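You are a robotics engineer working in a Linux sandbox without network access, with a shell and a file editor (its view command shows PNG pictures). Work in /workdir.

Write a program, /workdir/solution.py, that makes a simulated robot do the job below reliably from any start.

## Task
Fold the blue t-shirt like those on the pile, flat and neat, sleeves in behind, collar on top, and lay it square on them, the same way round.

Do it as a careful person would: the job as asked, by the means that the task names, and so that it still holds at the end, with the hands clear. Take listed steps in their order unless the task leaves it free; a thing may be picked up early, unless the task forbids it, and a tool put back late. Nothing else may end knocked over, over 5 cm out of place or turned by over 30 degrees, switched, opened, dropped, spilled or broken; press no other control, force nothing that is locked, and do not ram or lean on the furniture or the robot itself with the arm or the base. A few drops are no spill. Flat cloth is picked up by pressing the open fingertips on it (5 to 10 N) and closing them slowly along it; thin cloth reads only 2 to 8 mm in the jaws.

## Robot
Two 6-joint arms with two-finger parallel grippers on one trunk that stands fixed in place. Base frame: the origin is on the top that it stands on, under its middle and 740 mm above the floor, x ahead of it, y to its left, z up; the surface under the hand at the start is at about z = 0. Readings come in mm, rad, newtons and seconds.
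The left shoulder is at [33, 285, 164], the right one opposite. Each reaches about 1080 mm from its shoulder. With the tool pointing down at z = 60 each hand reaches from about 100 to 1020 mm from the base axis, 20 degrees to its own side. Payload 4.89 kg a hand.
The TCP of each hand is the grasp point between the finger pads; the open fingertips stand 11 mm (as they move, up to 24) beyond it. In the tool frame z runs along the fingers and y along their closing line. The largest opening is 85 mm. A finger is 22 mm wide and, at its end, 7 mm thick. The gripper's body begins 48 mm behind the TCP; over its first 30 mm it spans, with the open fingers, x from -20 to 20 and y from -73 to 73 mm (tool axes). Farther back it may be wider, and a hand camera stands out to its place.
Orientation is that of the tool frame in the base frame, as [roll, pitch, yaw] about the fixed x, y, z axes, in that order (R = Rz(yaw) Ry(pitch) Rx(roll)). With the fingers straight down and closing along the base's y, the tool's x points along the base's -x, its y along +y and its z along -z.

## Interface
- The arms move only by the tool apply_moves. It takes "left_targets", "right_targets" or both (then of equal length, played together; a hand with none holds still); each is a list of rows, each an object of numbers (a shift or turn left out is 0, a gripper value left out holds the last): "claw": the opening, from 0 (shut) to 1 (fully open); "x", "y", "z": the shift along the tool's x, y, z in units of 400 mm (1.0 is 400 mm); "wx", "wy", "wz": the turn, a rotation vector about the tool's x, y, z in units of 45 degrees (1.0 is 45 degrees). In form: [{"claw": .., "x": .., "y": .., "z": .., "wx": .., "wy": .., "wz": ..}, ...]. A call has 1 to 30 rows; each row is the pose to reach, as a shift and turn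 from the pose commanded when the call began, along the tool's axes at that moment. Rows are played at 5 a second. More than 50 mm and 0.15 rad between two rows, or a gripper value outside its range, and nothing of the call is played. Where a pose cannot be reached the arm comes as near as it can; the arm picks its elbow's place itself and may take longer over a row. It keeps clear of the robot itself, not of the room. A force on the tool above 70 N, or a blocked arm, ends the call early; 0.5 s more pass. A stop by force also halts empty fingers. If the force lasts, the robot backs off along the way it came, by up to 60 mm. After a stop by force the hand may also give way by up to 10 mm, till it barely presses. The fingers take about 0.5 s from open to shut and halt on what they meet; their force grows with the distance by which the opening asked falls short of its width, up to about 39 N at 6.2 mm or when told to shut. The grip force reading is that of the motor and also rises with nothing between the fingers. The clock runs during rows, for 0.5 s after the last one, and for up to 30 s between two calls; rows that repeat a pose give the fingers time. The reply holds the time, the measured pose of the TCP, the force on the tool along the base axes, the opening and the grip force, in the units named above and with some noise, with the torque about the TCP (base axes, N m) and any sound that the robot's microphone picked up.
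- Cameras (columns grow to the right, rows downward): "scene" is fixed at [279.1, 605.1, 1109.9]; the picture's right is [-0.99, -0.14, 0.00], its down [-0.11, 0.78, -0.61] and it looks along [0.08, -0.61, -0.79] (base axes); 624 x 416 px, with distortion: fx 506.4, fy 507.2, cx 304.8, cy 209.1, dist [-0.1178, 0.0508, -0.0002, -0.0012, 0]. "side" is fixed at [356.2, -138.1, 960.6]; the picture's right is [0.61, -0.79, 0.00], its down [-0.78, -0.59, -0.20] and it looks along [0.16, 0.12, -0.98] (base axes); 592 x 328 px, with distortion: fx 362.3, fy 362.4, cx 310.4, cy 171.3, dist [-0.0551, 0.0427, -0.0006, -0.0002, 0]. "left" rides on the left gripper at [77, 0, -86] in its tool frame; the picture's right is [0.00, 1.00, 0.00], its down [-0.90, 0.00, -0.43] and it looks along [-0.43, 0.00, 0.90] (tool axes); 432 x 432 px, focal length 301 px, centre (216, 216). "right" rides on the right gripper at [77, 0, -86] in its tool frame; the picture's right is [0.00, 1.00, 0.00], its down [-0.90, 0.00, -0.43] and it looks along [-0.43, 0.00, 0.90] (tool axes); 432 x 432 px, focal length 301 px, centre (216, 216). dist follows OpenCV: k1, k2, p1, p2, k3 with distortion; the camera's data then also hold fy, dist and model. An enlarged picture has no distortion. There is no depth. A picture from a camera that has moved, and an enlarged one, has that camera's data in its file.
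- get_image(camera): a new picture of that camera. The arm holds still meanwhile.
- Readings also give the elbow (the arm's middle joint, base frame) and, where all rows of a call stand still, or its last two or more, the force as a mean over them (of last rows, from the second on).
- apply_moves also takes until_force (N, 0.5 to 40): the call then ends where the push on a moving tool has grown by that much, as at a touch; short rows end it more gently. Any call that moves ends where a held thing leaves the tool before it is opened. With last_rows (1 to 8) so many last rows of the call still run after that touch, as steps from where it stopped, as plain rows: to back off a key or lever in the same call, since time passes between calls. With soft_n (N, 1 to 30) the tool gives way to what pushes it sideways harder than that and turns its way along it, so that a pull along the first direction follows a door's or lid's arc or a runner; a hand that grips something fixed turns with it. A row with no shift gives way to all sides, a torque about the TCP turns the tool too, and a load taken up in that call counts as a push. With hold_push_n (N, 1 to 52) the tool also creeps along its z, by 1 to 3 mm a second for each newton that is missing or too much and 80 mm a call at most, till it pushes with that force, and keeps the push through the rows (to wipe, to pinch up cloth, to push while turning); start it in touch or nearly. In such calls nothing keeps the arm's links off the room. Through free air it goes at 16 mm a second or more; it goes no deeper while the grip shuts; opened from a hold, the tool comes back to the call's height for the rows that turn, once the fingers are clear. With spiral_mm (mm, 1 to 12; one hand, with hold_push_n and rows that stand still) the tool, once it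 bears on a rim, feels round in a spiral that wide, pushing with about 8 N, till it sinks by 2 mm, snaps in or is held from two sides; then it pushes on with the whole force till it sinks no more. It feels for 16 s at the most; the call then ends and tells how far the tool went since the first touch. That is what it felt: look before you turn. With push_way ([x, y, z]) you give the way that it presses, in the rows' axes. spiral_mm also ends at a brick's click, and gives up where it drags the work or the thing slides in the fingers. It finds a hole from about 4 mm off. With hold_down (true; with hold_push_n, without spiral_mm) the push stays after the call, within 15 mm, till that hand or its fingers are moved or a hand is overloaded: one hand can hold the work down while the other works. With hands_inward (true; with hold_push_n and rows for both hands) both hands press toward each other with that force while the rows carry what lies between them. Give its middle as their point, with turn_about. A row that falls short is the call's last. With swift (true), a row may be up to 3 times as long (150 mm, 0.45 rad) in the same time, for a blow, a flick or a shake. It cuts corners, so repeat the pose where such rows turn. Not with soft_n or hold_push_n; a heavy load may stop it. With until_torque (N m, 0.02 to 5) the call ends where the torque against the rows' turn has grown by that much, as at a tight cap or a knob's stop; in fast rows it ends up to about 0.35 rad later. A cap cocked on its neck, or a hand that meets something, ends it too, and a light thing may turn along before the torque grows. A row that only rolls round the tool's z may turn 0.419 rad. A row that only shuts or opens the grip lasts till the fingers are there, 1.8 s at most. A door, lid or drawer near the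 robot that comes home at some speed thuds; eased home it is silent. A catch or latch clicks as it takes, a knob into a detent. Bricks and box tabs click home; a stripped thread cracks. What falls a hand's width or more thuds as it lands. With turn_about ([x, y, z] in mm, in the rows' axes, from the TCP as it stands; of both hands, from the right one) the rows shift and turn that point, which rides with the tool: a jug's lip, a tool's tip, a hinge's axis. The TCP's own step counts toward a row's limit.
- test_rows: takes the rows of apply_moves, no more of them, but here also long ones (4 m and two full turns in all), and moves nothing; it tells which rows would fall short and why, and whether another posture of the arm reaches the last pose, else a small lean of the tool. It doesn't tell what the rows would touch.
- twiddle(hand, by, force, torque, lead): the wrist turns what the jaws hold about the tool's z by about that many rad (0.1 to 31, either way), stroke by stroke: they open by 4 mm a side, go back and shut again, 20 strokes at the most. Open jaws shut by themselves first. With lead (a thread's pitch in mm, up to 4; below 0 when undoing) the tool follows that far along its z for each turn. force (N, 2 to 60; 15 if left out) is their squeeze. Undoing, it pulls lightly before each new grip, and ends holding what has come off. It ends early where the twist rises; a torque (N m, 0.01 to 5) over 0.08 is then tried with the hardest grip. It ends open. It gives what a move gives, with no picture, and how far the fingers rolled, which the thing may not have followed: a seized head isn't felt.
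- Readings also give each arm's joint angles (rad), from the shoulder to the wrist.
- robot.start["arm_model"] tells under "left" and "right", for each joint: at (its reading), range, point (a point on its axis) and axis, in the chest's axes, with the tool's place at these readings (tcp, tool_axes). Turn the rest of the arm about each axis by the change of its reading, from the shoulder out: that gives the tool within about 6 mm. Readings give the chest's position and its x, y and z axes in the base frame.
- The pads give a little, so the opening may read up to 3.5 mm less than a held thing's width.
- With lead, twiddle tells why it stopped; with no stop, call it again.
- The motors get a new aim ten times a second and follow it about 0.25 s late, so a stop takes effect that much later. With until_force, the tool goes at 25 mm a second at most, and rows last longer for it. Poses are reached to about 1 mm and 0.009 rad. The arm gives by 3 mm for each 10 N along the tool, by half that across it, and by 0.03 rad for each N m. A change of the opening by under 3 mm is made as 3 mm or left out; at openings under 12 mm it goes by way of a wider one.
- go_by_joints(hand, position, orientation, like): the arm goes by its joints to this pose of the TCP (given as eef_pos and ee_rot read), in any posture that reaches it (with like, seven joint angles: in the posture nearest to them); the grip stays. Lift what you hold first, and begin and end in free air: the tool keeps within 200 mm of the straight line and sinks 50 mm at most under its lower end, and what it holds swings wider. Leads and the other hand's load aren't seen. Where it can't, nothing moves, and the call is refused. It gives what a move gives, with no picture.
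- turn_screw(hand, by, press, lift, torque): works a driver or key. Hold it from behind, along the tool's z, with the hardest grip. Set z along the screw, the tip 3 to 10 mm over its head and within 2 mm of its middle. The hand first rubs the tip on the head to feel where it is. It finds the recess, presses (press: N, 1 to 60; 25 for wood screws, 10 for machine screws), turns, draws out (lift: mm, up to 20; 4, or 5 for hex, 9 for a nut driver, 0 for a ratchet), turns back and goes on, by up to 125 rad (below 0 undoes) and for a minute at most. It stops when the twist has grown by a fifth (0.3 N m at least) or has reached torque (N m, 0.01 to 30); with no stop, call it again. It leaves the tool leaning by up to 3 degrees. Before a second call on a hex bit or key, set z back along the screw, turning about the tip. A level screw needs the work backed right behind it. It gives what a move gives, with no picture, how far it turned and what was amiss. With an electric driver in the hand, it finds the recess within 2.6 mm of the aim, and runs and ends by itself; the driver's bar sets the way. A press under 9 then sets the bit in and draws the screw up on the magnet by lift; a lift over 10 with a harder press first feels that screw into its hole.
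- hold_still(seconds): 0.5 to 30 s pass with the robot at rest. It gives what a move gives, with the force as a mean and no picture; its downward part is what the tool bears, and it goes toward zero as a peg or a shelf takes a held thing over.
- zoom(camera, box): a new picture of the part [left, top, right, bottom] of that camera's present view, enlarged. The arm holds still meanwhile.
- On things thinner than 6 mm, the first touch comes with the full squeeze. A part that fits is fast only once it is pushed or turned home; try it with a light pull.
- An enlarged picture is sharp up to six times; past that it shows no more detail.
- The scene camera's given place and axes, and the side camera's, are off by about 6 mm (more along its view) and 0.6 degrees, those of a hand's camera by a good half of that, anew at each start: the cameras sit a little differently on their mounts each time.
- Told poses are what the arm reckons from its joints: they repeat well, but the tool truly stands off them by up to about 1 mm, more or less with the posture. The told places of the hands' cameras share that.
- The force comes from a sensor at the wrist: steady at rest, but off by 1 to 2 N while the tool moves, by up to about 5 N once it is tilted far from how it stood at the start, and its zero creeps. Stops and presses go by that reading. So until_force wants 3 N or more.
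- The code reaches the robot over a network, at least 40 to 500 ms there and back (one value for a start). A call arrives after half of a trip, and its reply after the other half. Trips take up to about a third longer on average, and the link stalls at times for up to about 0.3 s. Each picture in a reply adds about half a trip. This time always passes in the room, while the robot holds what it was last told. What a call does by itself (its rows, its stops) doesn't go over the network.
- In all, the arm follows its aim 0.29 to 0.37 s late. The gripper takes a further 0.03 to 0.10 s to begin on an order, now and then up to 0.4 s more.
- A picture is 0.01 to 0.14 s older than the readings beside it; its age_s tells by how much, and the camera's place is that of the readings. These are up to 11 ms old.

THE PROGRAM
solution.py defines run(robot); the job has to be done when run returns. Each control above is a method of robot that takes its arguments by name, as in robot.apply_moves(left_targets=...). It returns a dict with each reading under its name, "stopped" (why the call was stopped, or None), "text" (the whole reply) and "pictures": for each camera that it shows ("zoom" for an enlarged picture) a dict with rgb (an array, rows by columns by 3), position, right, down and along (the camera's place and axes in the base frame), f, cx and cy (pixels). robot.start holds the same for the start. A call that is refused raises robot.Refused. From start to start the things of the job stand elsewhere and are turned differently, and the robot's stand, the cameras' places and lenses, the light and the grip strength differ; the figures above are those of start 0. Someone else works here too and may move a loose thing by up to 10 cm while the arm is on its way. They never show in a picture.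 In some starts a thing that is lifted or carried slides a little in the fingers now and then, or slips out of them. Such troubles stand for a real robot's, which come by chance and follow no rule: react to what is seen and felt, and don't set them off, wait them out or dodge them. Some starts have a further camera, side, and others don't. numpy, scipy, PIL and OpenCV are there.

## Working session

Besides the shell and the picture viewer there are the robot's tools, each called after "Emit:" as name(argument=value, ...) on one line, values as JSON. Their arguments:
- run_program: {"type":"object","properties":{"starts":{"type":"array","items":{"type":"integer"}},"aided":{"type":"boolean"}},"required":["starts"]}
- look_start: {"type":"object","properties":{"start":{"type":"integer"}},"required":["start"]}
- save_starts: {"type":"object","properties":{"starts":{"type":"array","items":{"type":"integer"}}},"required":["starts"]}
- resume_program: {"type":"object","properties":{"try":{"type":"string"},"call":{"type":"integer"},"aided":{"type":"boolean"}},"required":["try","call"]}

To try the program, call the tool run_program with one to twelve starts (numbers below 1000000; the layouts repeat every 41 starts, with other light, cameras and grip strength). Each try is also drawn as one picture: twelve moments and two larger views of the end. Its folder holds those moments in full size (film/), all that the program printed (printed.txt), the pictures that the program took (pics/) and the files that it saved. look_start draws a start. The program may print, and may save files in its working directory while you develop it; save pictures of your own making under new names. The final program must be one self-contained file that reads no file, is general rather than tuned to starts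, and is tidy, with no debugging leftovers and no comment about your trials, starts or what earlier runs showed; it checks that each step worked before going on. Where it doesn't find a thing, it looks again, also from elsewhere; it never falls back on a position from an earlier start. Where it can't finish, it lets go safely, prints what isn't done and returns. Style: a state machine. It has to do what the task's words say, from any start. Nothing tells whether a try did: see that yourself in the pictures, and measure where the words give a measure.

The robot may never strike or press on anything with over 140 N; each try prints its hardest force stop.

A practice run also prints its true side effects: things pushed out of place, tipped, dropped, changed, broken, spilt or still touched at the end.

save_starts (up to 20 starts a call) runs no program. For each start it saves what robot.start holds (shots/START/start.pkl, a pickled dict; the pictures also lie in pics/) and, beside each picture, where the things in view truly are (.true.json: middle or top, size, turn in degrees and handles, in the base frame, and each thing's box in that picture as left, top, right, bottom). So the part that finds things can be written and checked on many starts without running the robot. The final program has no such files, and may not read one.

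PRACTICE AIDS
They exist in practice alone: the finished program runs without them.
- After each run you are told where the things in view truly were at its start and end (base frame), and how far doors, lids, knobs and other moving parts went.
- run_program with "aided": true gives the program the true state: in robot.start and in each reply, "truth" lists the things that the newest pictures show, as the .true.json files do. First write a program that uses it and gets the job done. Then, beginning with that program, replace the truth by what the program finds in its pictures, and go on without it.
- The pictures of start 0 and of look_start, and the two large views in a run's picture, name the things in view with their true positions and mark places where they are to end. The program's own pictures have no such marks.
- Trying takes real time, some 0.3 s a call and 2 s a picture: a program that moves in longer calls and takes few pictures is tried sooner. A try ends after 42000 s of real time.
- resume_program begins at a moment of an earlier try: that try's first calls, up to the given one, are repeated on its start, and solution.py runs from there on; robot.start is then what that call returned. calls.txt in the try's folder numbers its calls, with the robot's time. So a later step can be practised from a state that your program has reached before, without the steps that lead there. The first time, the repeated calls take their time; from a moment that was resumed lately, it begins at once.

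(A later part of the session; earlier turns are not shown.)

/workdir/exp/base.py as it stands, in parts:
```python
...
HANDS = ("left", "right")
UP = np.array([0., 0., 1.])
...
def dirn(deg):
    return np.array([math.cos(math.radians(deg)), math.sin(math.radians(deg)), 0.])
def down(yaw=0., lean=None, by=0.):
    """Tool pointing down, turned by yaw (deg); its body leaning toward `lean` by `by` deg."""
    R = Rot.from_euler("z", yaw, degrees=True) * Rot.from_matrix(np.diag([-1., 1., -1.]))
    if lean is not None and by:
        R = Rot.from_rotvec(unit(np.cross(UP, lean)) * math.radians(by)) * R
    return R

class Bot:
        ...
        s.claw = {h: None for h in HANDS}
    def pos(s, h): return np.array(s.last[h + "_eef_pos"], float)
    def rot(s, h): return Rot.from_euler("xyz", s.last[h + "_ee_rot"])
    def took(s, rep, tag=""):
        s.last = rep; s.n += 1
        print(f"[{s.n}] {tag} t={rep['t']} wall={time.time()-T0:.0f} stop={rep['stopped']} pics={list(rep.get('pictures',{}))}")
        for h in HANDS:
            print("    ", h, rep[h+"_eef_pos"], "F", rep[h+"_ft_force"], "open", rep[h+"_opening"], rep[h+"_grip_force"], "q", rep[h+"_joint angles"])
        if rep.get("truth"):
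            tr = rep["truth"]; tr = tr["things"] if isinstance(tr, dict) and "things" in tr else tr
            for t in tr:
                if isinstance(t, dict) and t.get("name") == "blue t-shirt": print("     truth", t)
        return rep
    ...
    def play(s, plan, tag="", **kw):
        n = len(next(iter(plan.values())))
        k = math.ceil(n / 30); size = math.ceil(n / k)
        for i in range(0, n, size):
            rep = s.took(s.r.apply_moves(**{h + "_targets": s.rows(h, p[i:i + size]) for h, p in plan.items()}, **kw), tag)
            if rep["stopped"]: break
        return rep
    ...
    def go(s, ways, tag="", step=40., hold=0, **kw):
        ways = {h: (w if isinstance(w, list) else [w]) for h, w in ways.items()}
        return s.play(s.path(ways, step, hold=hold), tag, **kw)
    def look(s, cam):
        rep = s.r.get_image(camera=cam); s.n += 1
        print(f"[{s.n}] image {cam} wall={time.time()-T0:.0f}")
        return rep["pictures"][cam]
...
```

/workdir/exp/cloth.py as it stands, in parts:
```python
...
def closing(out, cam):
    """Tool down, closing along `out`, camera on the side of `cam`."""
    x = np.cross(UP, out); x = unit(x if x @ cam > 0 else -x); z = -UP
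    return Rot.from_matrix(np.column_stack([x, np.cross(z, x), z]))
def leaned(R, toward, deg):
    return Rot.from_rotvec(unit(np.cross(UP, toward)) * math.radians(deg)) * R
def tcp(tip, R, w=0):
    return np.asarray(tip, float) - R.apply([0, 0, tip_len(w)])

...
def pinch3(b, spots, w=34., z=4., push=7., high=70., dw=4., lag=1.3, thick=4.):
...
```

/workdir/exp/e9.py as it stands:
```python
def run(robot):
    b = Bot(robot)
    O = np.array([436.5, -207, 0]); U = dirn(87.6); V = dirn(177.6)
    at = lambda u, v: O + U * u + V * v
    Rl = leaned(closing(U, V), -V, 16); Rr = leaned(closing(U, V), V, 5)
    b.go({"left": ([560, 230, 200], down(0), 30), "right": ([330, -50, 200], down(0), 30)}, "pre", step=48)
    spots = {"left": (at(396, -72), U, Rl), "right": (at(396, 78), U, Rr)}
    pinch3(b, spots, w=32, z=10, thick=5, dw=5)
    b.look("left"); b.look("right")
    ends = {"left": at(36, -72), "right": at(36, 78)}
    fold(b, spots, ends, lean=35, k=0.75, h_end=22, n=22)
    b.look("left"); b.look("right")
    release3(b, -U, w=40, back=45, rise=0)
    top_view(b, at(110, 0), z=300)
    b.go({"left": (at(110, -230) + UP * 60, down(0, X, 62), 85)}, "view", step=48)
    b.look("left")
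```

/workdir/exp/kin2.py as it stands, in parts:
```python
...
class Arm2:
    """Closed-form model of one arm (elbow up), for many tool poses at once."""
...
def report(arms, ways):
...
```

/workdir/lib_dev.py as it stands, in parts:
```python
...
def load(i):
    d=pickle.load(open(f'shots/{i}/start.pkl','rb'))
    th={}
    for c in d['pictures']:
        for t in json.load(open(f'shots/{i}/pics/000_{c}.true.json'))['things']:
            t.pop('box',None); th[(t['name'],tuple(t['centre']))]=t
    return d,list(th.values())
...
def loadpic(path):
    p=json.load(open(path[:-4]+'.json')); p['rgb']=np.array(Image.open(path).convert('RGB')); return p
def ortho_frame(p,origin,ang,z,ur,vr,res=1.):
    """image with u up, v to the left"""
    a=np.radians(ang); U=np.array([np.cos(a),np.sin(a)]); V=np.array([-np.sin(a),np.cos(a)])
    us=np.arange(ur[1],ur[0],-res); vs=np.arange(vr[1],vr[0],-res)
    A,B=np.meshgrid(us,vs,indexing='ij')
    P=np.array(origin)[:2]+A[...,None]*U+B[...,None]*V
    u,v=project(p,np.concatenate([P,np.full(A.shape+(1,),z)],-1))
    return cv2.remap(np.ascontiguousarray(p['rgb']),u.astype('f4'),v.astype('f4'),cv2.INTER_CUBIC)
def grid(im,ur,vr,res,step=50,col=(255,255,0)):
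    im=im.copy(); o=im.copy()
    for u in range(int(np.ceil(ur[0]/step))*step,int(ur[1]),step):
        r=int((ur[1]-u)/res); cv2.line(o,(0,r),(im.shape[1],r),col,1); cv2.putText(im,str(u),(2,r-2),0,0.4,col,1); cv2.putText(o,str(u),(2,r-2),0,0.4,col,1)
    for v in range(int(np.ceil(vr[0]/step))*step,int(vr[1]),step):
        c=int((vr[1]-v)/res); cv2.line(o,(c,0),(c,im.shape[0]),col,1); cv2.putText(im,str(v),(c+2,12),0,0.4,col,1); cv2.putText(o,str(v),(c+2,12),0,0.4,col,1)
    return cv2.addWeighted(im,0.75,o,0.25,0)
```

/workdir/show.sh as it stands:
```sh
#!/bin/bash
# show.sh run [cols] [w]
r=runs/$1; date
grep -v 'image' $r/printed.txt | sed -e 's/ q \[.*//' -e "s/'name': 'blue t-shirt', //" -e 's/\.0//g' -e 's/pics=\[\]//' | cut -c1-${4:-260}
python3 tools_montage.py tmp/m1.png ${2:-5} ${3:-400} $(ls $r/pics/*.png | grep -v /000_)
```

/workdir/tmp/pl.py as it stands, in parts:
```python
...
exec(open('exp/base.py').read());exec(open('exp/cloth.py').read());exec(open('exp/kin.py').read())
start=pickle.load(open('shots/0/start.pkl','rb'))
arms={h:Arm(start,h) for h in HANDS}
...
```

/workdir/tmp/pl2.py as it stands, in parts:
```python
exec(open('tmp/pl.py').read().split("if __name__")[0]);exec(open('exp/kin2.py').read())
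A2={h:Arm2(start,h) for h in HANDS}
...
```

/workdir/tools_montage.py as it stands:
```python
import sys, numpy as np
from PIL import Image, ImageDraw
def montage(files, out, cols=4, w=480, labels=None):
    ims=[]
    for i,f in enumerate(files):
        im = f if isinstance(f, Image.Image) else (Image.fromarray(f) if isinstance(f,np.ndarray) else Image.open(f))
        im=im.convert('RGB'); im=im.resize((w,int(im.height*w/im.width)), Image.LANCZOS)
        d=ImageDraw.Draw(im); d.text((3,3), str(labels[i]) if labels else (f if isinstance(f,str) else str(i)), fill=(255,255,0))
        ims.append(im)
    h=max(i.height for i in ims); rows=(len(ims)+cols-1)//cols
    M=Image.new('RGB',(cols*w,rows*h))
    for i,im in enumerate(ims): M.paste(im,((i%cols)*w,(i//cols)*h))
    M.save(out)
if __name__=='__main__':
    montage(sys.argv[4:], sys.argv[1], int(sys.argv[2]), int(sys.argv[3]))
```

Emit:
resume_program(try="runs/006_start0", call=26, aided=true)

```text
start 0: the program ran to its end; ended at 75 s after 15 calls; force stops 0; side effects: none; picture: runs/015_start0/film.png
truly, at the start (base frame, mm): blue t-shirt middle [446.0, 24.0, 2.0], its own corners (two of the hem, then the upper outer ends) [[603.0, -214.0, 2.0], [270.0, -200.0, 2.0], [199.0, 149.0, 3.0], [703.0, 128.0, 3.0]], the middle of its top edge [455.0, 227.0, 2.0], 100% lying open; folded blue t-shirt middle [324.0, -409.0, 52.0], turned -92.0 degrees; folded blue t-shirt middle [330.0, -404.0, 31.0], turned -90.0 degrees
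truly, at the end (base frame, mm): blue t-shirt middle [440.0, -95.0, 14.0], its own corners (two of the hem, then the upper outer ends) [[475.0, -206.0, 17.0], [382.0, -195.0, 17.0], [383.0, -114.0, 10.0], [467.0, -105.0, 6.0]], the middle of its top edge [461.0, -195.0, 13.0], 28% lying open; folded blue t-shirt middle [324.0, -409.0, 52.0], turned -92.0 degrees; folded blue t-shirt middle [330.0, -404.0, 31.0], turned -90.0 degrees; folded blue t-shirt middle [324.0, -412.0, 10.0], turned -93.0 degrees
0, 1.3, 0.4] open 2.4 11.8 q [-0.089, -0.117, 0.0, 2.7, 2.663, 0.993, 0.007]
     truth {'name': 'blue t-shirt', 'centre': [436.0, -96.0, 16.0], 'corners': [[530.0, -3.0, 18.0], [351.0, -4.0, 12.0], [340.0, -201.0, 13.0], [533.0, -210.0, 3.0]], 'top_z': 74.0, 'own_corners': [[475.0, -206.0, 18.0], [379.0, -194.0, 16.0], [383.0, -114.0, 9.0], [466.0, -105.0, 7.0]], 'lies_open': 0.27, 'neck': [440.0, -161.0, 62.0]}
[9] image left wall=237
[10] image right wall=244
[11] release t=70.2 wall=287 stop=None pics=[]
     left [513.0, -181.7, 73.8] F [-1.0, -1.8, -1.1] open 41.3 0.2 q [0.806, 1.349, 0.0, 0.045, 0.791, 1.752, 0.902]
     right [356.4, -189.5, 66.9] F [0.1, 1.4, 0.0] open 40.9 0.0 q [-0.129, -0.176, 0.0, 2.695, 2.567, 0.988, -0.044]
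     truth {'name': 'blue t-shirt', 'centre': [437.0, -95.0, 17.0], 'corners': [[530.0, -2.0, 16.0], [351.0, -4.0, 11.0], [340.0, -201.0, 13.0], [533.0, -210.0, 2.0]], 'top_z': 87.0, 'own_corners': [[475.0, -206.0, 18.0], [379.0, -194.0, 16.0], [383.0, -114.0, 10.0], [466.0, -105.0, 6.0]], 'lies_open': 0.27, 'neck': [442.0, -151.0, 69.0]}
[12] view t=72.5 wall=313 stop=None pics=[]
     left [451.3, -97.1, 299.9] F [0.5, -1.6, -1.6] open 85.0 0.1 q [0.621, 0.538, 0.0, 0.969, 1.143, 1.326, 0.572]
     right [420.0, -330.2, 249.9] F [-0.8, -0.1, 0.1] open 84.7 0.0 q [-0.127, -0.332, 0.0, 2.093, 1.756, 1.567, -0.127]
     truth {'name': 'blue t-shirt', 'centre': [440.0, -95.0, 14.0], 'corners': [[533.0, -210.0, 2.0], [530.0, 2.0, 11.0], [352.0, -4.0, 12.0], [339.0, -200.0, 13.0]], 'top_z': 40.0, 'own_corners': [[475.0, -206.0, 17.0], [382.0, -195.0, 17.0], [383.0, -114.0, 10.0], [467.0, -105.0, 6.0]], 'lies_open': 0.28, 'neck': [461.0, -195.0, 13.0]}
[13] image left wall=314
[14] view t=74.9 wall=315 stop=stopped in row 6 (left hand): the arm was blocked (hand on something outside); the commanded pose is now the measured one pics=[]
     left [574.7, -103.2, 166.4] F [-0.2, -2.3, -2.3] open 85.0 0.0 q [0.492, 1.225, 0.0, 0.105, 0.59, 1.218, 0.353]
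     right [420.3, -330.4, 250.0] F [-0.4, -0.1, 0.3] open 84.7 0.1 q [-0.127, -0.332, 0.0, 2.091, 1.758, 1.569, -0.127]
     truth {'name': 'blue t-shirt', 'centre': [440.0, -95.0, 14.0], 'corners': [[533.0, -210.0, 2.0], [530.0, 2.0, 11.0], [352.0, -4.0, 12.0], [339.0, -200.0, 13.0]], 'top_z': 40.0, 'own_corners': [[475.0, -206.0, 17.0], [382.0, -195.0, 17.0], [383.0, -114.0, 10.0], [467.0, -105.0, 6.0]], 'lies_open': 0.28, 'neck': [461.0, -195.0, 13.0]}
[15] image left wall=316
```

```bash
cd /workdir && ./show.sh 015_start0 4 480 | head -50
```

```text
[1] pre t=47.1 wall=2 stop=None 
     left [560.2, 229.5, 200.2] F [0.1, -0.4, 0.6] open 30.4 0.2
     right [331.2, -49.3, 200.3] F [-0.4, -0.2, 0.6] open 29.7 0
     truth {'centre': [442, 22, 7], 'corners': [[539, 216, 5], [359, 216, 11], [344, -204, 13], [529, -212, 9]], 'top_z': 23, 'own_corners': [[472, -209, 18], [382, -198, 15], [484, 130, 19], [419, 126, 18]], 'lies_open': 0.55, 'neck': [458, 223, 2]}
[2] over t=49.2 wall=3 stop=None 
     left [532.8, 201.7, 92.3] F [0.5, -0.9, -0.2] open 30.4 0.1
     right [375.6, 208.7, 94.2] F [-1.1, -0.4, 0.3] open 32.9 0
     truth {'centre': [442, 22, 7], 'corners': [[539, 216, 5], [359, 216, 11], [344, -204, 13], [529, -212, 9]], 'top_z': 23, 'own_corners': [[472, -209, 18], [382, -198, 15], [484, 130, 19], [419, 126, 18]], 'lies_open': 0.55, 'neck': [458, 223, 2]}
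[3] down t=51 wall=11 stop=None 
     left [532.2, 201.8, 31.2] F [0.6, -0.8, -0.5] open 30.4 0.1
     right [373.7, 207, 32.5] F [-0.3, -0.2, 0.4] open 32.9 0.1
     truth {'centre': [442, 22, 7], 'corners': [[539, 216, 5], [358, 215, 10], [344, -204, 13], [529, -212, 9]], 'top_z': 23, 'own_corners': [[472, -209, 18], [382, -198, 15], [484, 130, 19], [419, 126, 18]], 'lies_open': 0.55, 'neck': [458, 223, 2]}
[4] press t=52.3 wall=26 stop=None 
     left [531.7, 201.4, 28.8] F [0.9, -0.6, 7.9] open 30.8 0.8
     right [374.8, 207.4, 29] F [-0.4, -0.2, 1.8] open 32.9 0.4
     truth {'centre': [442, 22, 7], 'corners': [[538, 214, 3], [356, 211, 4], [344, -204, 13], [529, -212, 10]], 'top_z': 23, 'own_corners': [[472, -209, 18], [382, -198, 15], [484, 130, 19], [419, 126, 18]], 'lies_open': 0.55, 'neck': [457, 222, 2]}
[5] pinch t=60 wall=152 stop=None 
     left [530.6, 188.8, 29.2] F [0.5, 1.2, 7.4] open 2.1 18.1
     right [374.5, 194.7, 28.4] F [-1.5, 0.7, 8.4] open 2.8 13.1
     truth {'centre': [442, 24, 7], 'corners': [[540, 198, 10], [356, 205, 9], [341, -201, 13], [530, -210, 10]], 'top_z': 28, 'own_corners': [[472, -207, 18], [379, -195, 15], [484, 132, 19], [419, 130, 17]], 'lies_open': 0.53, 'neck': [459, 215, 15]}
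[8] fold t=66.1 wall=232 stop=None 
     left [514.3, -182.6, 66.4] F [-1.2, -1, -0.8] open 2.1 17.8
     right [356.1, -179.5, 59.1] F [0, 1.3, 0.4] open 2.4 11.8
     truth {'centre': [436, -96, 16], 'corners': [[530, -3, 18], [351, -4, 12], [340, -201, 13], [533, -210, 3]], 'top_z': 74, 'own_corners': [[475, -206, 18], [379, -194, 16], [383, -114, 9], [466, -105, 7]], 'lies_open': 0.27, 'neck': [440, -161, 62]}
[11] release t=70.2 wall=287 stop=None 
     left [513, -181.7, 73.8] F [-1, -1.8, -1.1] open 41.3 0.2
     right [356.4, -189.5, 66.9] F [0.1, 1.4, 0] open 40.9 0
     truth {'centre': [437, -95, 17], 'corners': [[530, -2, 16], [351, -4, 11], [340, -201, 13], [533, -210, 2]], 'top_z': 87, 'own_corners': [[475, -206, 18], [379, -194, 16], [383, -114, 10], [466, -105, 6]], 'lies_open': 0.27, 'neck': [442, -151, 69]}
[12] view t=72.5 wall=313 stop=None 
     left [451.3, -97.1, 299.9] F [0.5, -1.6, -1.6] open 85 0.1
     right [420, -330.2, 249.9] F [-0.8, -0.1, 0.1] open 84.7 0
     truth {'centre': [440, -95, 14], 'corners': [[533, -210, 2], [530, 2, 11], [352, -4, 12], [339, -200, 13]], 'top_z': 40, 'own_corners': [[475, -206, 17], [382, -195, 17], [383, -114, 10], [467, -105, 6]], 'lies_open': 0.28, 'neck': [461, -195, 13]}
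[14] view t=74.9 wall=315 stop=stopped in row 6 (left hand): the arm was blocked (hand on something outside); the commanded pose is now the measured one 
     left [574.7, -103.2, 166.4] F [-0.2, -2.3, -2.3] open 85 0
     right [420.3, -330.4, 250] F [-0.4, -0.1, 0.3] open 84.7 0.1
     truth {'centre': [440, -95, 14], 'corners': [[533, -210, 2], [530, 2, 11], [352, -4, 12], [339, -200, 13]], 'top_z': 40, 'own_corners': [[475, -206, 17], [382, -195, 17], [383, -114, 10], [467, -105, 6]], 'lies_open': 0.28, 'neck': [461, -195, 13]}
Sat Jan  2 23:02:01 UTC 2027
```

View /workdir/tmp/m1.png

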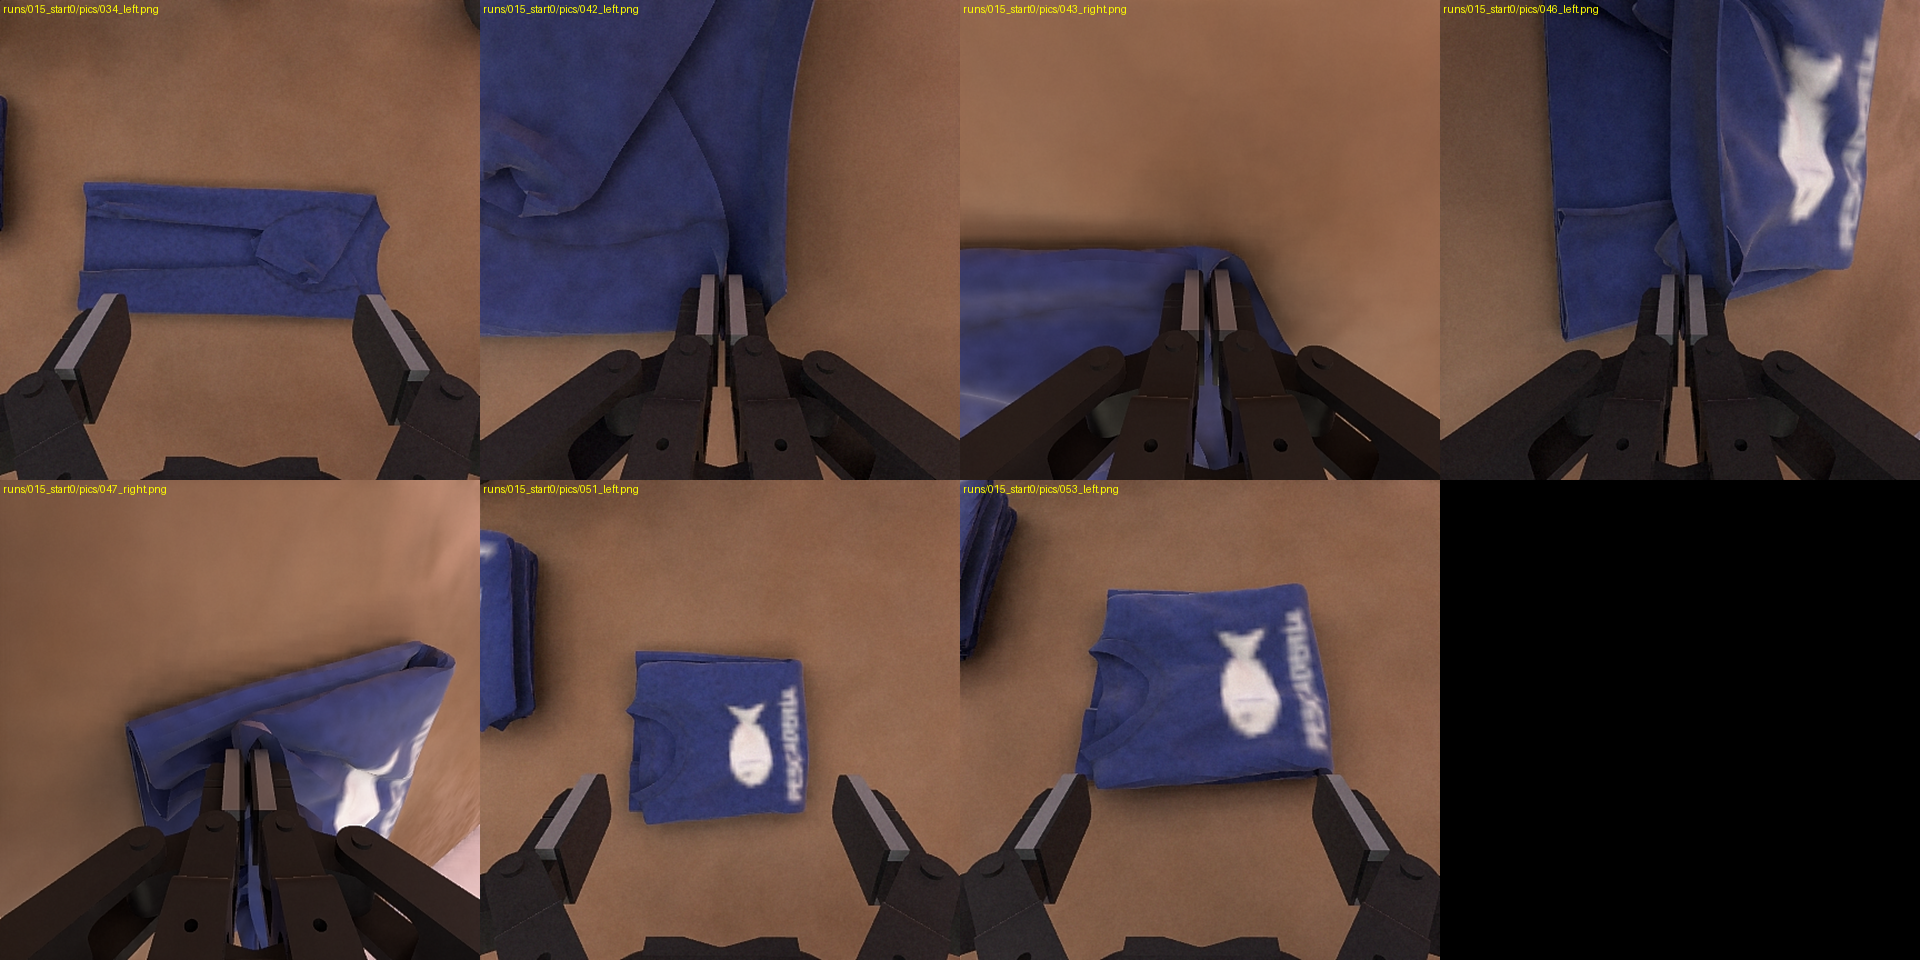

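```bash
cd /workdir && tail -8 runs/015_start0/calls.txt; cat > exp/e10.py <<'EOF'
def ways_from(spots, keys):
    c0 = np.mean([p for p, o, R in spots.values()], 0); ways = {}
    for h, (p, o, R) in spots.items():
        ways[h] = []
        for c, a, pitch in keys:
            Z = Rot.from_euler("z", a, degrees=True); Ri = Z * leaned(R, o, pitch[h])
            ways[h].append((tcp(c + Z.apply(p - c0), Ri), Ri, 0))
    return ways

def run(robot):
    b = Bot(robot)
    U = dirn(-91); V = dirn(-1)
    c = np.array([443, -157, 0.])
    Rl = leaned(closing(U, -V), V, 12); Rr = leaned(closing(U, -V), -V, 10)
    b.go({"left": ([520, -140, 200], down(0), 40), "right": ([340, -200, 200], down(0), 40)}, "pre", step=48)
    spots = {"left": (c + V * 72, U, Rl), "right": (c - V * 72, U, Rr)}
    pinch3(b, spots, w=40, z=12, thick=6, dw=6)
    b.look("left"); b.look("right")
    P = np.array([326, -408, 62.]); D = dirn(-2); L = 162.
    pit = lambda f: {"left": 10 * f, "right": 38 * f}
    rot = 89
    lift = [(c - U * 60 * (1 - math.cos(t)) + UP * (5 + L * math.sin(t)), 0, pit(0)) for t in np.linspace(.15, math.pi / 2, 8)]
    top = c - U * 60 + UP * (P[2] + L + 35)
    lift += [(top, 0, pit(0))]
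    foot = P - D * 108; over = foot + UP * (L + 35)
    mid = P + D * 20 + UP * (L + 35)
    carry = [(top + (mid - top) * f, rot * f, pit(f * .6)) for f in np.linspace(.1, 1, 10)]
    carry += [(mid + (over - mid) * f, rot, pit(.6 + .4 * f)) for f in (.33, .66, 1)]
    end = P + D * 53 + UP * 9
    lay = [(foot + (end - foot) * (.25 * (1 - math.cos(t)) + .75 * math.sin(t)) + UP * (L - 5) * (.75 * math.cos(t) + .25 * (1 - math.sin(t))), rot, pit(1 - t / math.pi * 2)) for t in np.linspace(0, math.pi / 2, 16)]
    b.go(ways_from(spots, lift), "lift", step=32)
    b.look("left"); b.look("side")
    b.go(ways_from(spots, carry), "carry", step=45)
    b.look("left"); b.look("right")
    b.go(ways_from(spots, lay[:8]), "lay", step=30)
    b.look("left"); b.look("right")
    b.go(ways_from(spots, lay[8:]), "lay", step=30)
    b.look("left"); b.look("right")
    plan = {}
    for h in HANDS:
        Q, R = b.pos(h), b.rot(h)
        plan[h] = [(Q + D * (min(8 * i, 40)) / 2, R, float(4 + np.clip(8 * (i - 1.3), 0, 40))) for i in range(1, 8)]
        plan[h] += [(Q + D * 20 + UP * z, R, 44) for z in (15, 40, 80)]
    b.play(plan, "unpinch")
    b.look("left"); b.look("right")
    b.go({"left": (b.pos("left") + [0, 250, 60], None, 85)}, "view", step=48)
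    b.go({"left": (np.array([P[0], P[1] + 260, 110.]), down(90, Y, 72), 85), "right": (P + UP * 200 + D * 60, down(0, X, 25), 85)}, "view", step=48)
    b.look("right"); b.look("left"); robot.zoom(camera="scene", box=[280, 100, 420, 200])
EOF
cat exp/base.py exp/cloth.py exp/e10.py > solution.py
```

```text
34 66.1 s apply_moves
35 66.4 s get_image
36 66.8 s get_image
37 70.2 s apply_moves
38 72.5 s apply_moves
39 72.7 s get_image
40 74.9 s apply_moves
41 75.2 s get_image
```

```bash
cd /workdir && cat > tmp/mock.py <<'EOF'
import sys,pickle,io,contextlib
src=open('exp/base.py').read()+open('exp/cloth.py').read()+open('exp/kin2.py').read()+open(sys.argv[1]).read()
exec(src)
st=pickle.load(open('shots/0/start.pkl','rb'))
arms={h:Arm2(st,h) for h in HANDS}
class M:
    def __init__(s): s.start=dict(st); s.cur=dict(st); s.cur['stopped']=None
    def apply_moves(s,**kw):
        ways={}; n=max(len(kw.get(h+'_targets',[])) for h in HANDS)
        for h in HANDS:
            p=np.array(s.cur[h+'_eef_pos']); R=Rot.from_euler('xyz',s.cur[h+'_ee_rot'])
            rows=kw.get(h+'_targets',[{}]*n)
            ways[h]=[(p+R.apply([r.get(k,0)*400 for k in 'xyz']),R*Rot.from_rotvec([r.get('w'+k,0)*math.pi/4 for k in 'xyz'])) for r in rows]
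            s.cur[h+'_eef_pos']=list(ways[h][-1][0]); s.cur[h+'_ee_rot']=list(ways[h][-1][1].as_euler('xyz'))
        s.rep=report(arms,ways); s.n=n
        return dict(s.cur)
    def get_image(s,camera): return {'pictures':{camera:None}}
    def zoom(s,**k): pass
def took(s,rep,tag=''):
    s.last=rep; print(tag,s.r.n,s.r.rep); return rep
Bot.took=took; Bot.look=lambda s,c:None
run(M())
EOF
python3 tmp/mock.py exp/e10.py; echo; python3 tmp/mock.py exp/e9.py
```

```text
pre 7 {'pair': (41, 5, 'cam', 'knuckle')}
over 3 {'pair': (38, 1, 'cam', 'w3')}
down 3 {'pair': (40, 0, 'cam', 'w3')}
press 2 {'pair': (40, 0, 'cam', 'w3')}
pinch 10 {'pair': (40, 1, 'cam', 'w3')}
lift 11 {'pair': (41, 3, 'cam', 'w3')}
carry 23 {'pair': (28, 22, 'knuckle', 'upper')}
lay 9 {'pair': (11, 1, 'knuckle', 'upper')}
lay 8 {'pair': (41, 7, 'cam', 'w3')}
unpinch 10 {'pair': (41, 1, 'cam', 'w3')}
view 6 {}
view 13 {}

pre 9 {}
over 6 {'pair': (44, 5, 'cam', 'w3')}
down 4 {'pair': (44, 0, 'cam', 'w3')}
press 2 {'pair': (44, 0, 'cam', 'w3')}
pinch 10 {'pair': (44, 0, 'cam', 'w3')}
fold 22 {'lfar': (-16, 21), 'rself': (47, 21, 'w2', 'upper'), 'pair': (45, 0, 'cam', 'w3')}
release 15 {'lfar': (-75, 14), 'rnear': (36, 12), 'rself': (32, 12, 'w2', 'upper'), 'pair': (41, 0, 'cam', 'w3')}
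view 6 {'lfar': (-40, 0), 'pair': (25, 1, 'cam', 'knuckle')}
view 7 {'lfar': (-115, 6)}
```

```bash
cd /workdir && sed -i 's/"left": 10 \* f/"left": 22 * f/' exp/e10.py && python3 tmp/mock.py exp/e10.py && cat exp/base.py exp/cloth.py exp/e10.py > solution.py
```

```text
pre 7 {'pair': (41, 5, 'cam', 'knuckle')}
over 3 {'pair': (38, 1, 'cam', 'w3')}
down 3 {'pair': (40, 0, 'cam', 'w3')}
press 2 {'pair': (40, 0, 'cam', 'w3')}
pinch 10 {'pair': (40, 1, 'cam', 'w3')}
lift 11 {'pair': (41, 3, 'cam', 'w3')}
carry 23 {'pair': (40, 0, 'cam', 'w3')}
lay 9 {'pair': (18, 1, 'finger', 'shoulder')}
lay 8 {'pair': (41, 7, 'cam', 'w3')}
unpinch 10 {'pair': (41, 1, 'cam', 'w3')}
view 6 {}
view 13 {}
```

Emit:
resume_program(try="runs/015_start0", call=39, aided=true)

```text
start 0: the program ran to its end; ended at 115 s after 27 calls; force stops 0; side effects: none; picture: runs/016_start0/film.png
truly, at the start (base frame, mm): blue t-shirt middle [446.0, 24.0, 2.0], its own corners (two of the hem, then the upper outer ends) [[603.0, -214.0, 2.0], [270.0, -200.0, 2.0], [199.0, 149.0, 3.0], [703.0, 128.0, 3.0]], the middle of its top edge [455.0, 227.0, 2.0], 100% lying open; folded blue t-shirt middle [324.0, -409.0, 52.0], turned -92.0 degrees; folded blue t-shirt middle [330.0, -404.0, 31.0], turned -90.0 degrees
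truly, at the end (base frame, mm): blue t-shirt middle [314.0, -367.0, 72.0], its own corners (two of the hem, then the upper outer ends) [[304.0, -267.0, 2.0], [389.0, -422.0, 73.0], [299.0, -417.0, 69.0], [246.0, -285.0, 28.0]], the middle of its top edge [409.0, -391.0, 68.0], 25% lying open; folded blue t-shirt middle [324.0, -409.0, 52.0], turned -92.0 degrees; folded blue t-shirt middle [330.0, -404.0, 31.0], turned -90.0 degrees; folded blue t-shirt middle [324.0, -412.0, 10.0], turned -93.0 degrees
right [376.5, -484.4, 95.6] F [-0.2, 0.2, 1.0] open 3.5 38.6 q [-0.742, -0.271, 0.0, 2.463, 2.077, 1.436, -2.29]
     truth {'name': 'blue t-shirt', 'centre': [315.0, -368.0, 72.0], 'corners': [[377.0, -499.0, 70.0], [365.0, -251.0, 3.0], [244.0, -284.0, 35.0], [263.0, -482.0, 74.0]], 'top_z': 117.0, 'own_corners': [[304.0, -267.0, 2.0], [388.0, -423.0, 73.0], [300.0, -417.0, 70.0], [244.0, -284.0, 35.0]], 'lies_open': 0.24, 'neck': [404.0, -390.0, 70.0]}
[18] image left wall=859
[19] image right wall=867
[20] unpinch t=107.1 wall=914 stop=None pics=[]
     left [401.4, -332.4, 175.0] F [0.5, -0.2, -0.9] open 45.1 0.0 q [0.942, 0.744, 0.0, 1.037, 1.948, 1.44, 2.489]
     right [396.9, -485.2, 175.4] F [-0.2, -0.1, 0.1] open 45.1 0.1 q [-0.702, -0.335, 0.0, 2.274, 1.829, 1.431, -2.251]
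     truth {'name': 'blue t-shirt', 'centre': [314.0, -367.0, 72.0], 'corners': [[397.0, -496.0, 71.0], [365.0, -251.0, 3.0], [246.0, -285.0, 28.0], [247.0, -468.0, 84.0]], 'top_z': 116.0, 'own_corners': [[304.0, -267.0, 2.0], [389.0, -422.0, 73.0], [299.0, -417.0, 69.0], [246.0, -285.0, 28.0]], 'lies_open': 0.25, 'neck': [409.0, -391.0, 68.0]}
[21] image left wall=916
[22] image right wall=917
[23] view t=110.0 wall=918 stop=None pics=[]
     left [400.4, -82.8, 235.1] F [0.0, -1.2, 0.0] open 85.0 0.0 q [0.682, 0.188, 0.0, 1.702, 2.019, 1.398, 2.229]
     right [396.7, -485.3, 174.7] F [0.2, -0.2, 0.1] open 45.1 0.1 q [-0.703, -0.333, 0.0, 2.274, 1.829, 1.429, -2.251]
     truth {'name': 'blue t-shirt', 'centre': [314.0, -367.0, 72.0], 'corners': [[397.0, -496.0, 71.0], [365.0, -251.0, 3.0], [246.0, -285.0, 28.0], [247.0, -468.0, 84.0]], 'top_z': 116.0, 'own_corners': [[304.0, -267.0, 2.0], [389.0, -422.0, 73.0], [299.0, -417.0, 69.0], [246.0, -285.0, 28.0]], 'lies_open': 0.25, 'neck': [409.0, -391.0, 68.0]}
[24] view t=113.6 wall=921 stop=None pics=[]
     left [326.2, -147.8, 110.0] F [2.3, -0.1, -1.2] open 84.7 0.0 q [0.59, 0.714, 0.0, 2.225, 3.969, 0.667, 2.697]
     right [386.2, -410.3, 262.0] F [0.8, -0.5, 0.2] open 85.0 0.0 q [-0.295, -0.171, 0.0, 1.897, 1.311, 1.695, -0.269]
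     truth {'name': 'blue t-shirt', 'centre': [314.0, -367.0, 72.0], 'corners': [[397.0, -496.0, 71.0], [365.0, -251.0, 3.0], [246.0, -285.0, 28.0], [247.0, -468.0, 84.0]], 'top_z': 116.0, 'own_corners': [[304.0, -267.0, 2.0], [389.0, -422.0, 73.0], [299.0, -417.0, 69.0], [246.0, -285.0, 28.0]], 'lies_open': 0.25, 'neck': [409.0, -391.0, 68.0]}
[25] image right wall=922
[26] image left wall=922
```

```bash
cd /workdir && ./show.sh 016_start0 5 390 | head -50
```

```text
[1] pre t=74.7 wall=339 stop=None 
     left [519.3, -139.9, 200.4] F [-0.7, -0.8, 0.5] open 39.9 0.1
     right [340, -200.6, 200.4] F [0.1, -0.3, 0.1] open 39.9 0.1
     truth {'centre': [440, -95, 14], 'corners': [[533, -210, 2], [530, 2, 11], [352, -4, 12], [339, -200, 13]], 'top_z': 40, 'own_corners': [[475, -206, 17], [382, -195, 17], [383, -114, 10], [467, -105, 6]], 'lies_open': 0.28, 'neck': [461, -195, 13]}
[2] over t=76.3 wall=340 stop=None 
     left [520.3, -178.4, 91.2] F [0.5, -0.5, -0.2] open 39.9 0.1
     right [367.6, -175.4, 91.9] F [-0.7, -0.3, 1.2] open 39.9 0.1
     truth {'centre': [440, -95, 14], 'corners': [[533, -210, 2], [530, 2, 11], [352, -4, 12], [339, -200, 13]], 'top_z': 40, 'own_corners': [[475, -206, 17], [382, -195, 17], [383, -114, 10], [467, -105, 6]], 'lies_open': 0.28, 'neck': [461, -195, 13]}
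[3] down t=77.8 wall=350 stop=None 
     left [518.4, -178.6, 33.9] F [0, -0.7, 0.7] open 39.9 0.4
     right [366.8, -175.3, 34.1] F [-0.1, -0.6, 1.7] open 39.9 0.2
     truth {'centre': [440, -96, 12], 'corners': [[533, -210, 2], [530, 2, 12], [352, -4, 13], [339, -201, 12]], 'top_z': 40, 'own_corners': [[475, -206, 17], [384, -196, 12], [383, -114, 9], [467, -105, 5]], 'lies_open': 0.28, 'neck': [461, -195, 13]}
[4] press t=79.1 wall=375 stop=None 
     left [518.1, -178.8, 31.2] F [1.4, -0.2, 5.9] open 40.2 1.3
     right [366.6, -175.2, 32.7] F [0.3, -0.3, 2.9] open 39.9 0.2
     truth {'centre': [440, -96, 12], 'corners': [[533, -210, 1], [530, 2, 12], [352, -4, 13], [339, -201, 11]], 'top_z': 40, 'own_corners': [[476, -206, 17], [384, -196, 11], [383, -114, 9], [467, -105, 5]], 'lies_open': 0.28, 'neck': [461, -195, 13]}
[5] pinch t=86.8 wall=547 stop=None 
     left [518.9, -161.8, 32.6] F [0.8, -2.1, 6.3] open 5.9 10
     right [367.3, -159, 32.2] F [-0.2, -1.8, 7.3] open 3.8 39
     truth {'centre': [440, -97, 12], 'corners': [[529, -1, 11], [350, -9, 13], [346, -187, 14], [532, -207, 3]], 'top_z': 40, 'own_corners': [[476, -202, 18], [385, -174, 10], [383, -115, 10], [467, -107, 5]], 'lies_open': 0.27, 'neck': [460, -188, 14]}
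[8] lift t=90.7 wall=619 stop=None 
     left [521.3, -98.5, 278.8] F [0.2, -0.7, -1.3] open 3.5 39.1
     right [368.1, -95.8, 281.2] F [-0.2, 0.1, -0.1] open 3.8 39
     truth {'centre': [431, -94, 146], 'corners': [[588, -99, 103], [359, -8, 116], [325, -170, 2], [557, -125, 84]], 'top_z': 277, 'own_corners': [[330, -180, 2], [382, -119, 246], [423, -149, 188], [588, -99, 103]], 'lies_open': 0.16, 'neck': [461, -118, 246
[11] carry t=97 wall=727 stop=None 
     left [228.3, -326.7, 281.7] F [1.5, -1.2, -1.3] open 3.1 38.5
     right [232, -481.5, 277.3] F [1.2, 0.9, 0.1] open 3.5 38.4
     truth {'centre': [276, -368, 134], 'corners': [[385, -442, 65], [353, -251, 18], [225, -269, 139], [213, -496, 250]], 'top_z': 274, 'own_corners': [[304, -268, 2], [386, -423, 77], [266, -418, 180], [223, -273, 102]], 'lies_open': 0.22, 'neck': [238, -386
[14] lay t=99.1 wall=768 stop=None 
     left [230, -327.7, 252.4] F [1.8, -1.3, -0.5] open 3.1 38.8
     right [230, -481.4, 248.5] F [1, 1, 0.4] open 3.5 38.7
     truth {'centre': [272, -368, 115], 'corners': [[385, -441, 65], [357, -250, 13], [229, -261, 77], [210, -496, 222]], 'top_z': 245, 'own_corners': [[304, -267, 2], [386, -423, 78], [256, -419, 146], [229, -261, 77]], 'lies_open': 0.22, 'neck': [238, -387, 
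[17] lay t=103.2 wall=852 stop=None 
     left [381.5, -331.9, 95.5] F [-0.3, 0.1, 2.1] open 3.1 38.8
     right [376.5, -484.4, 95.6] F [-0.2, 0.2, 1] open 3.5 38.6
     truth {'centre': [315, -368, 72], 'corners': [[377, -499, 70], [365, -251, 3], [244, -284, 35], [263, -482, 74]], 'top_z': 117, 'own_corners': [[304, -267, 2], [388, -423, 73], [300, -417, 70], [244, -284, 35]], 'lies_open': 0.24, 'neck': [404, -390, 70]}
[20] unpinch t=107.1 wall=914 stop=None 
     left [401.4, -332.4, 175] F [0.5, -0.2, -0.9] open 45.1 0
     right [396.9, -485.2, 175.4] F [-0.2, -0.1, 0.1] open 45.1 0.1
     truth {'centre': [314, -367, 72], 'corners': [[397, -496, 71], [365, -251, 3], [246, -285, 28], [247, -468, 84]], 'top_z': 116, 'own_corners': [[304, -267, 2], [389, -422, 73], [299, -417, 69], [246, -285, 28]], 'lies_open': 0.25, 'neck': [409, -391, 68]}
[23] view t=110 wall=918 stop=None 
     left [400.4, -82.8, 235.1] F [0, -1.2, 0] open 85 0
     right [396.7, -485.3, 174.7] F [0.2, -0.2, 0.1] open 45.1 0.1
     truth {'centre': [314, -367, 72], 'corners': [[397, -496, 71], [365, -251, 3], [246, -285, 28], [247, -468, 84]], 'top_z': 116, 'own_corners': [[304, -267, 2], [389, -422, 73], [299, -417, 69], [246, -285, 28]], 'lies_open': 0.25, 'neck': [409, -391, 68]}
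[24] view t=113.6 wall=921 stop=None 
     left [326.2, -147.8, 110] F [2.3, -0.1, -1.2] open 84.7 0
     right [386.2, -410.3, 262] F [0.8, -0.5, 0.2] open 85 0
     truth {'centre': [314, -367, 72], 'corners': [[397, -496, 71], [365, -251, 3], [246, -285, 28], [247, -468, 84]], 'top_z': 116, 'own_corners': [[304, -267, 2], [389, -422, 73], [299, -417, 69], [246, -285, 28]], 'lies_open': 0.25, 'neck': [409, -391, 68]}
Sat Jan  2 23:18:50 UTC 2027
```

View /workdir/tmp/m1.png

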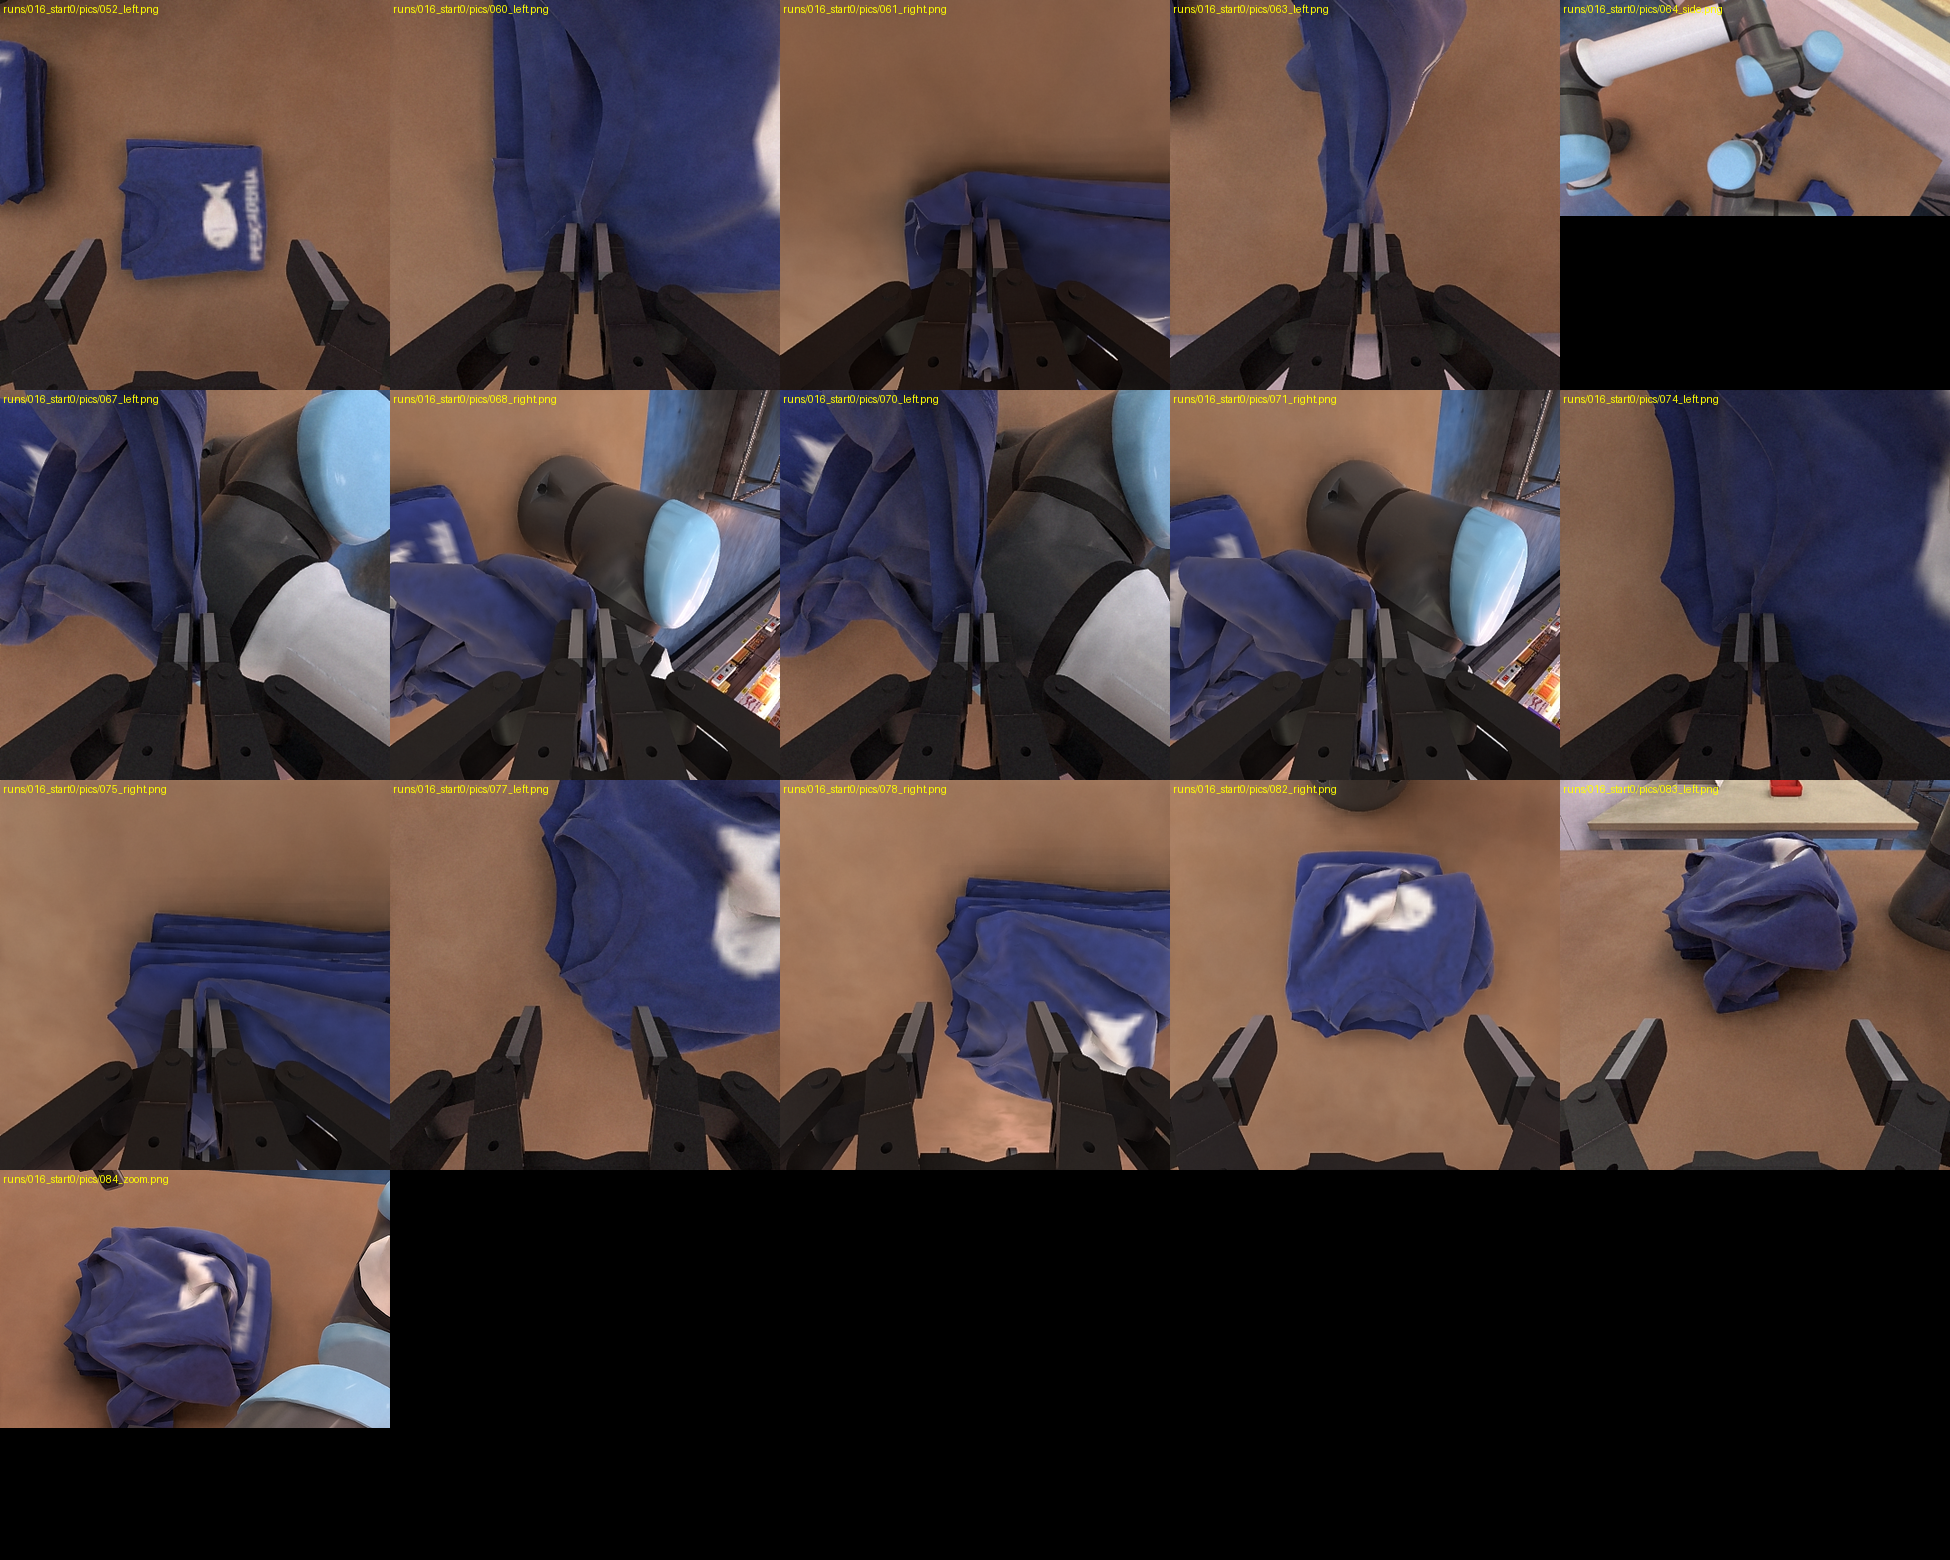

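```bash
cd /workdir && python3 - <<'EOF'
from lib_dev import *
p=loadpic('runs/016_start0/pics/052_left.png')
im=ortho_frame(p,(0,0),0,10,(320,570),(-240,30),0.33)
im=np.clip(im.astype(float)*1.5,0,255).astype('u1')
Image.fromarray(grid(im,(320,570),(-240,30),0.33,20)).save('tmp/m2.png')
EOF
sed -n 40,50p runs/016_start0/calls.txt
```

```text
40 74.7 s apply_moves
41 76.3 s apply_moves
42 77.8 s apply_moves
43 79.1 s apply_moves
44 86.8 s apply_moves
45 87.1 s get_image
46 87.5 s get_image
47 90.7 s apply_moves
48 91.0 s get_image
49 91.4 s get_image
50 97.0 s apply_moves
```

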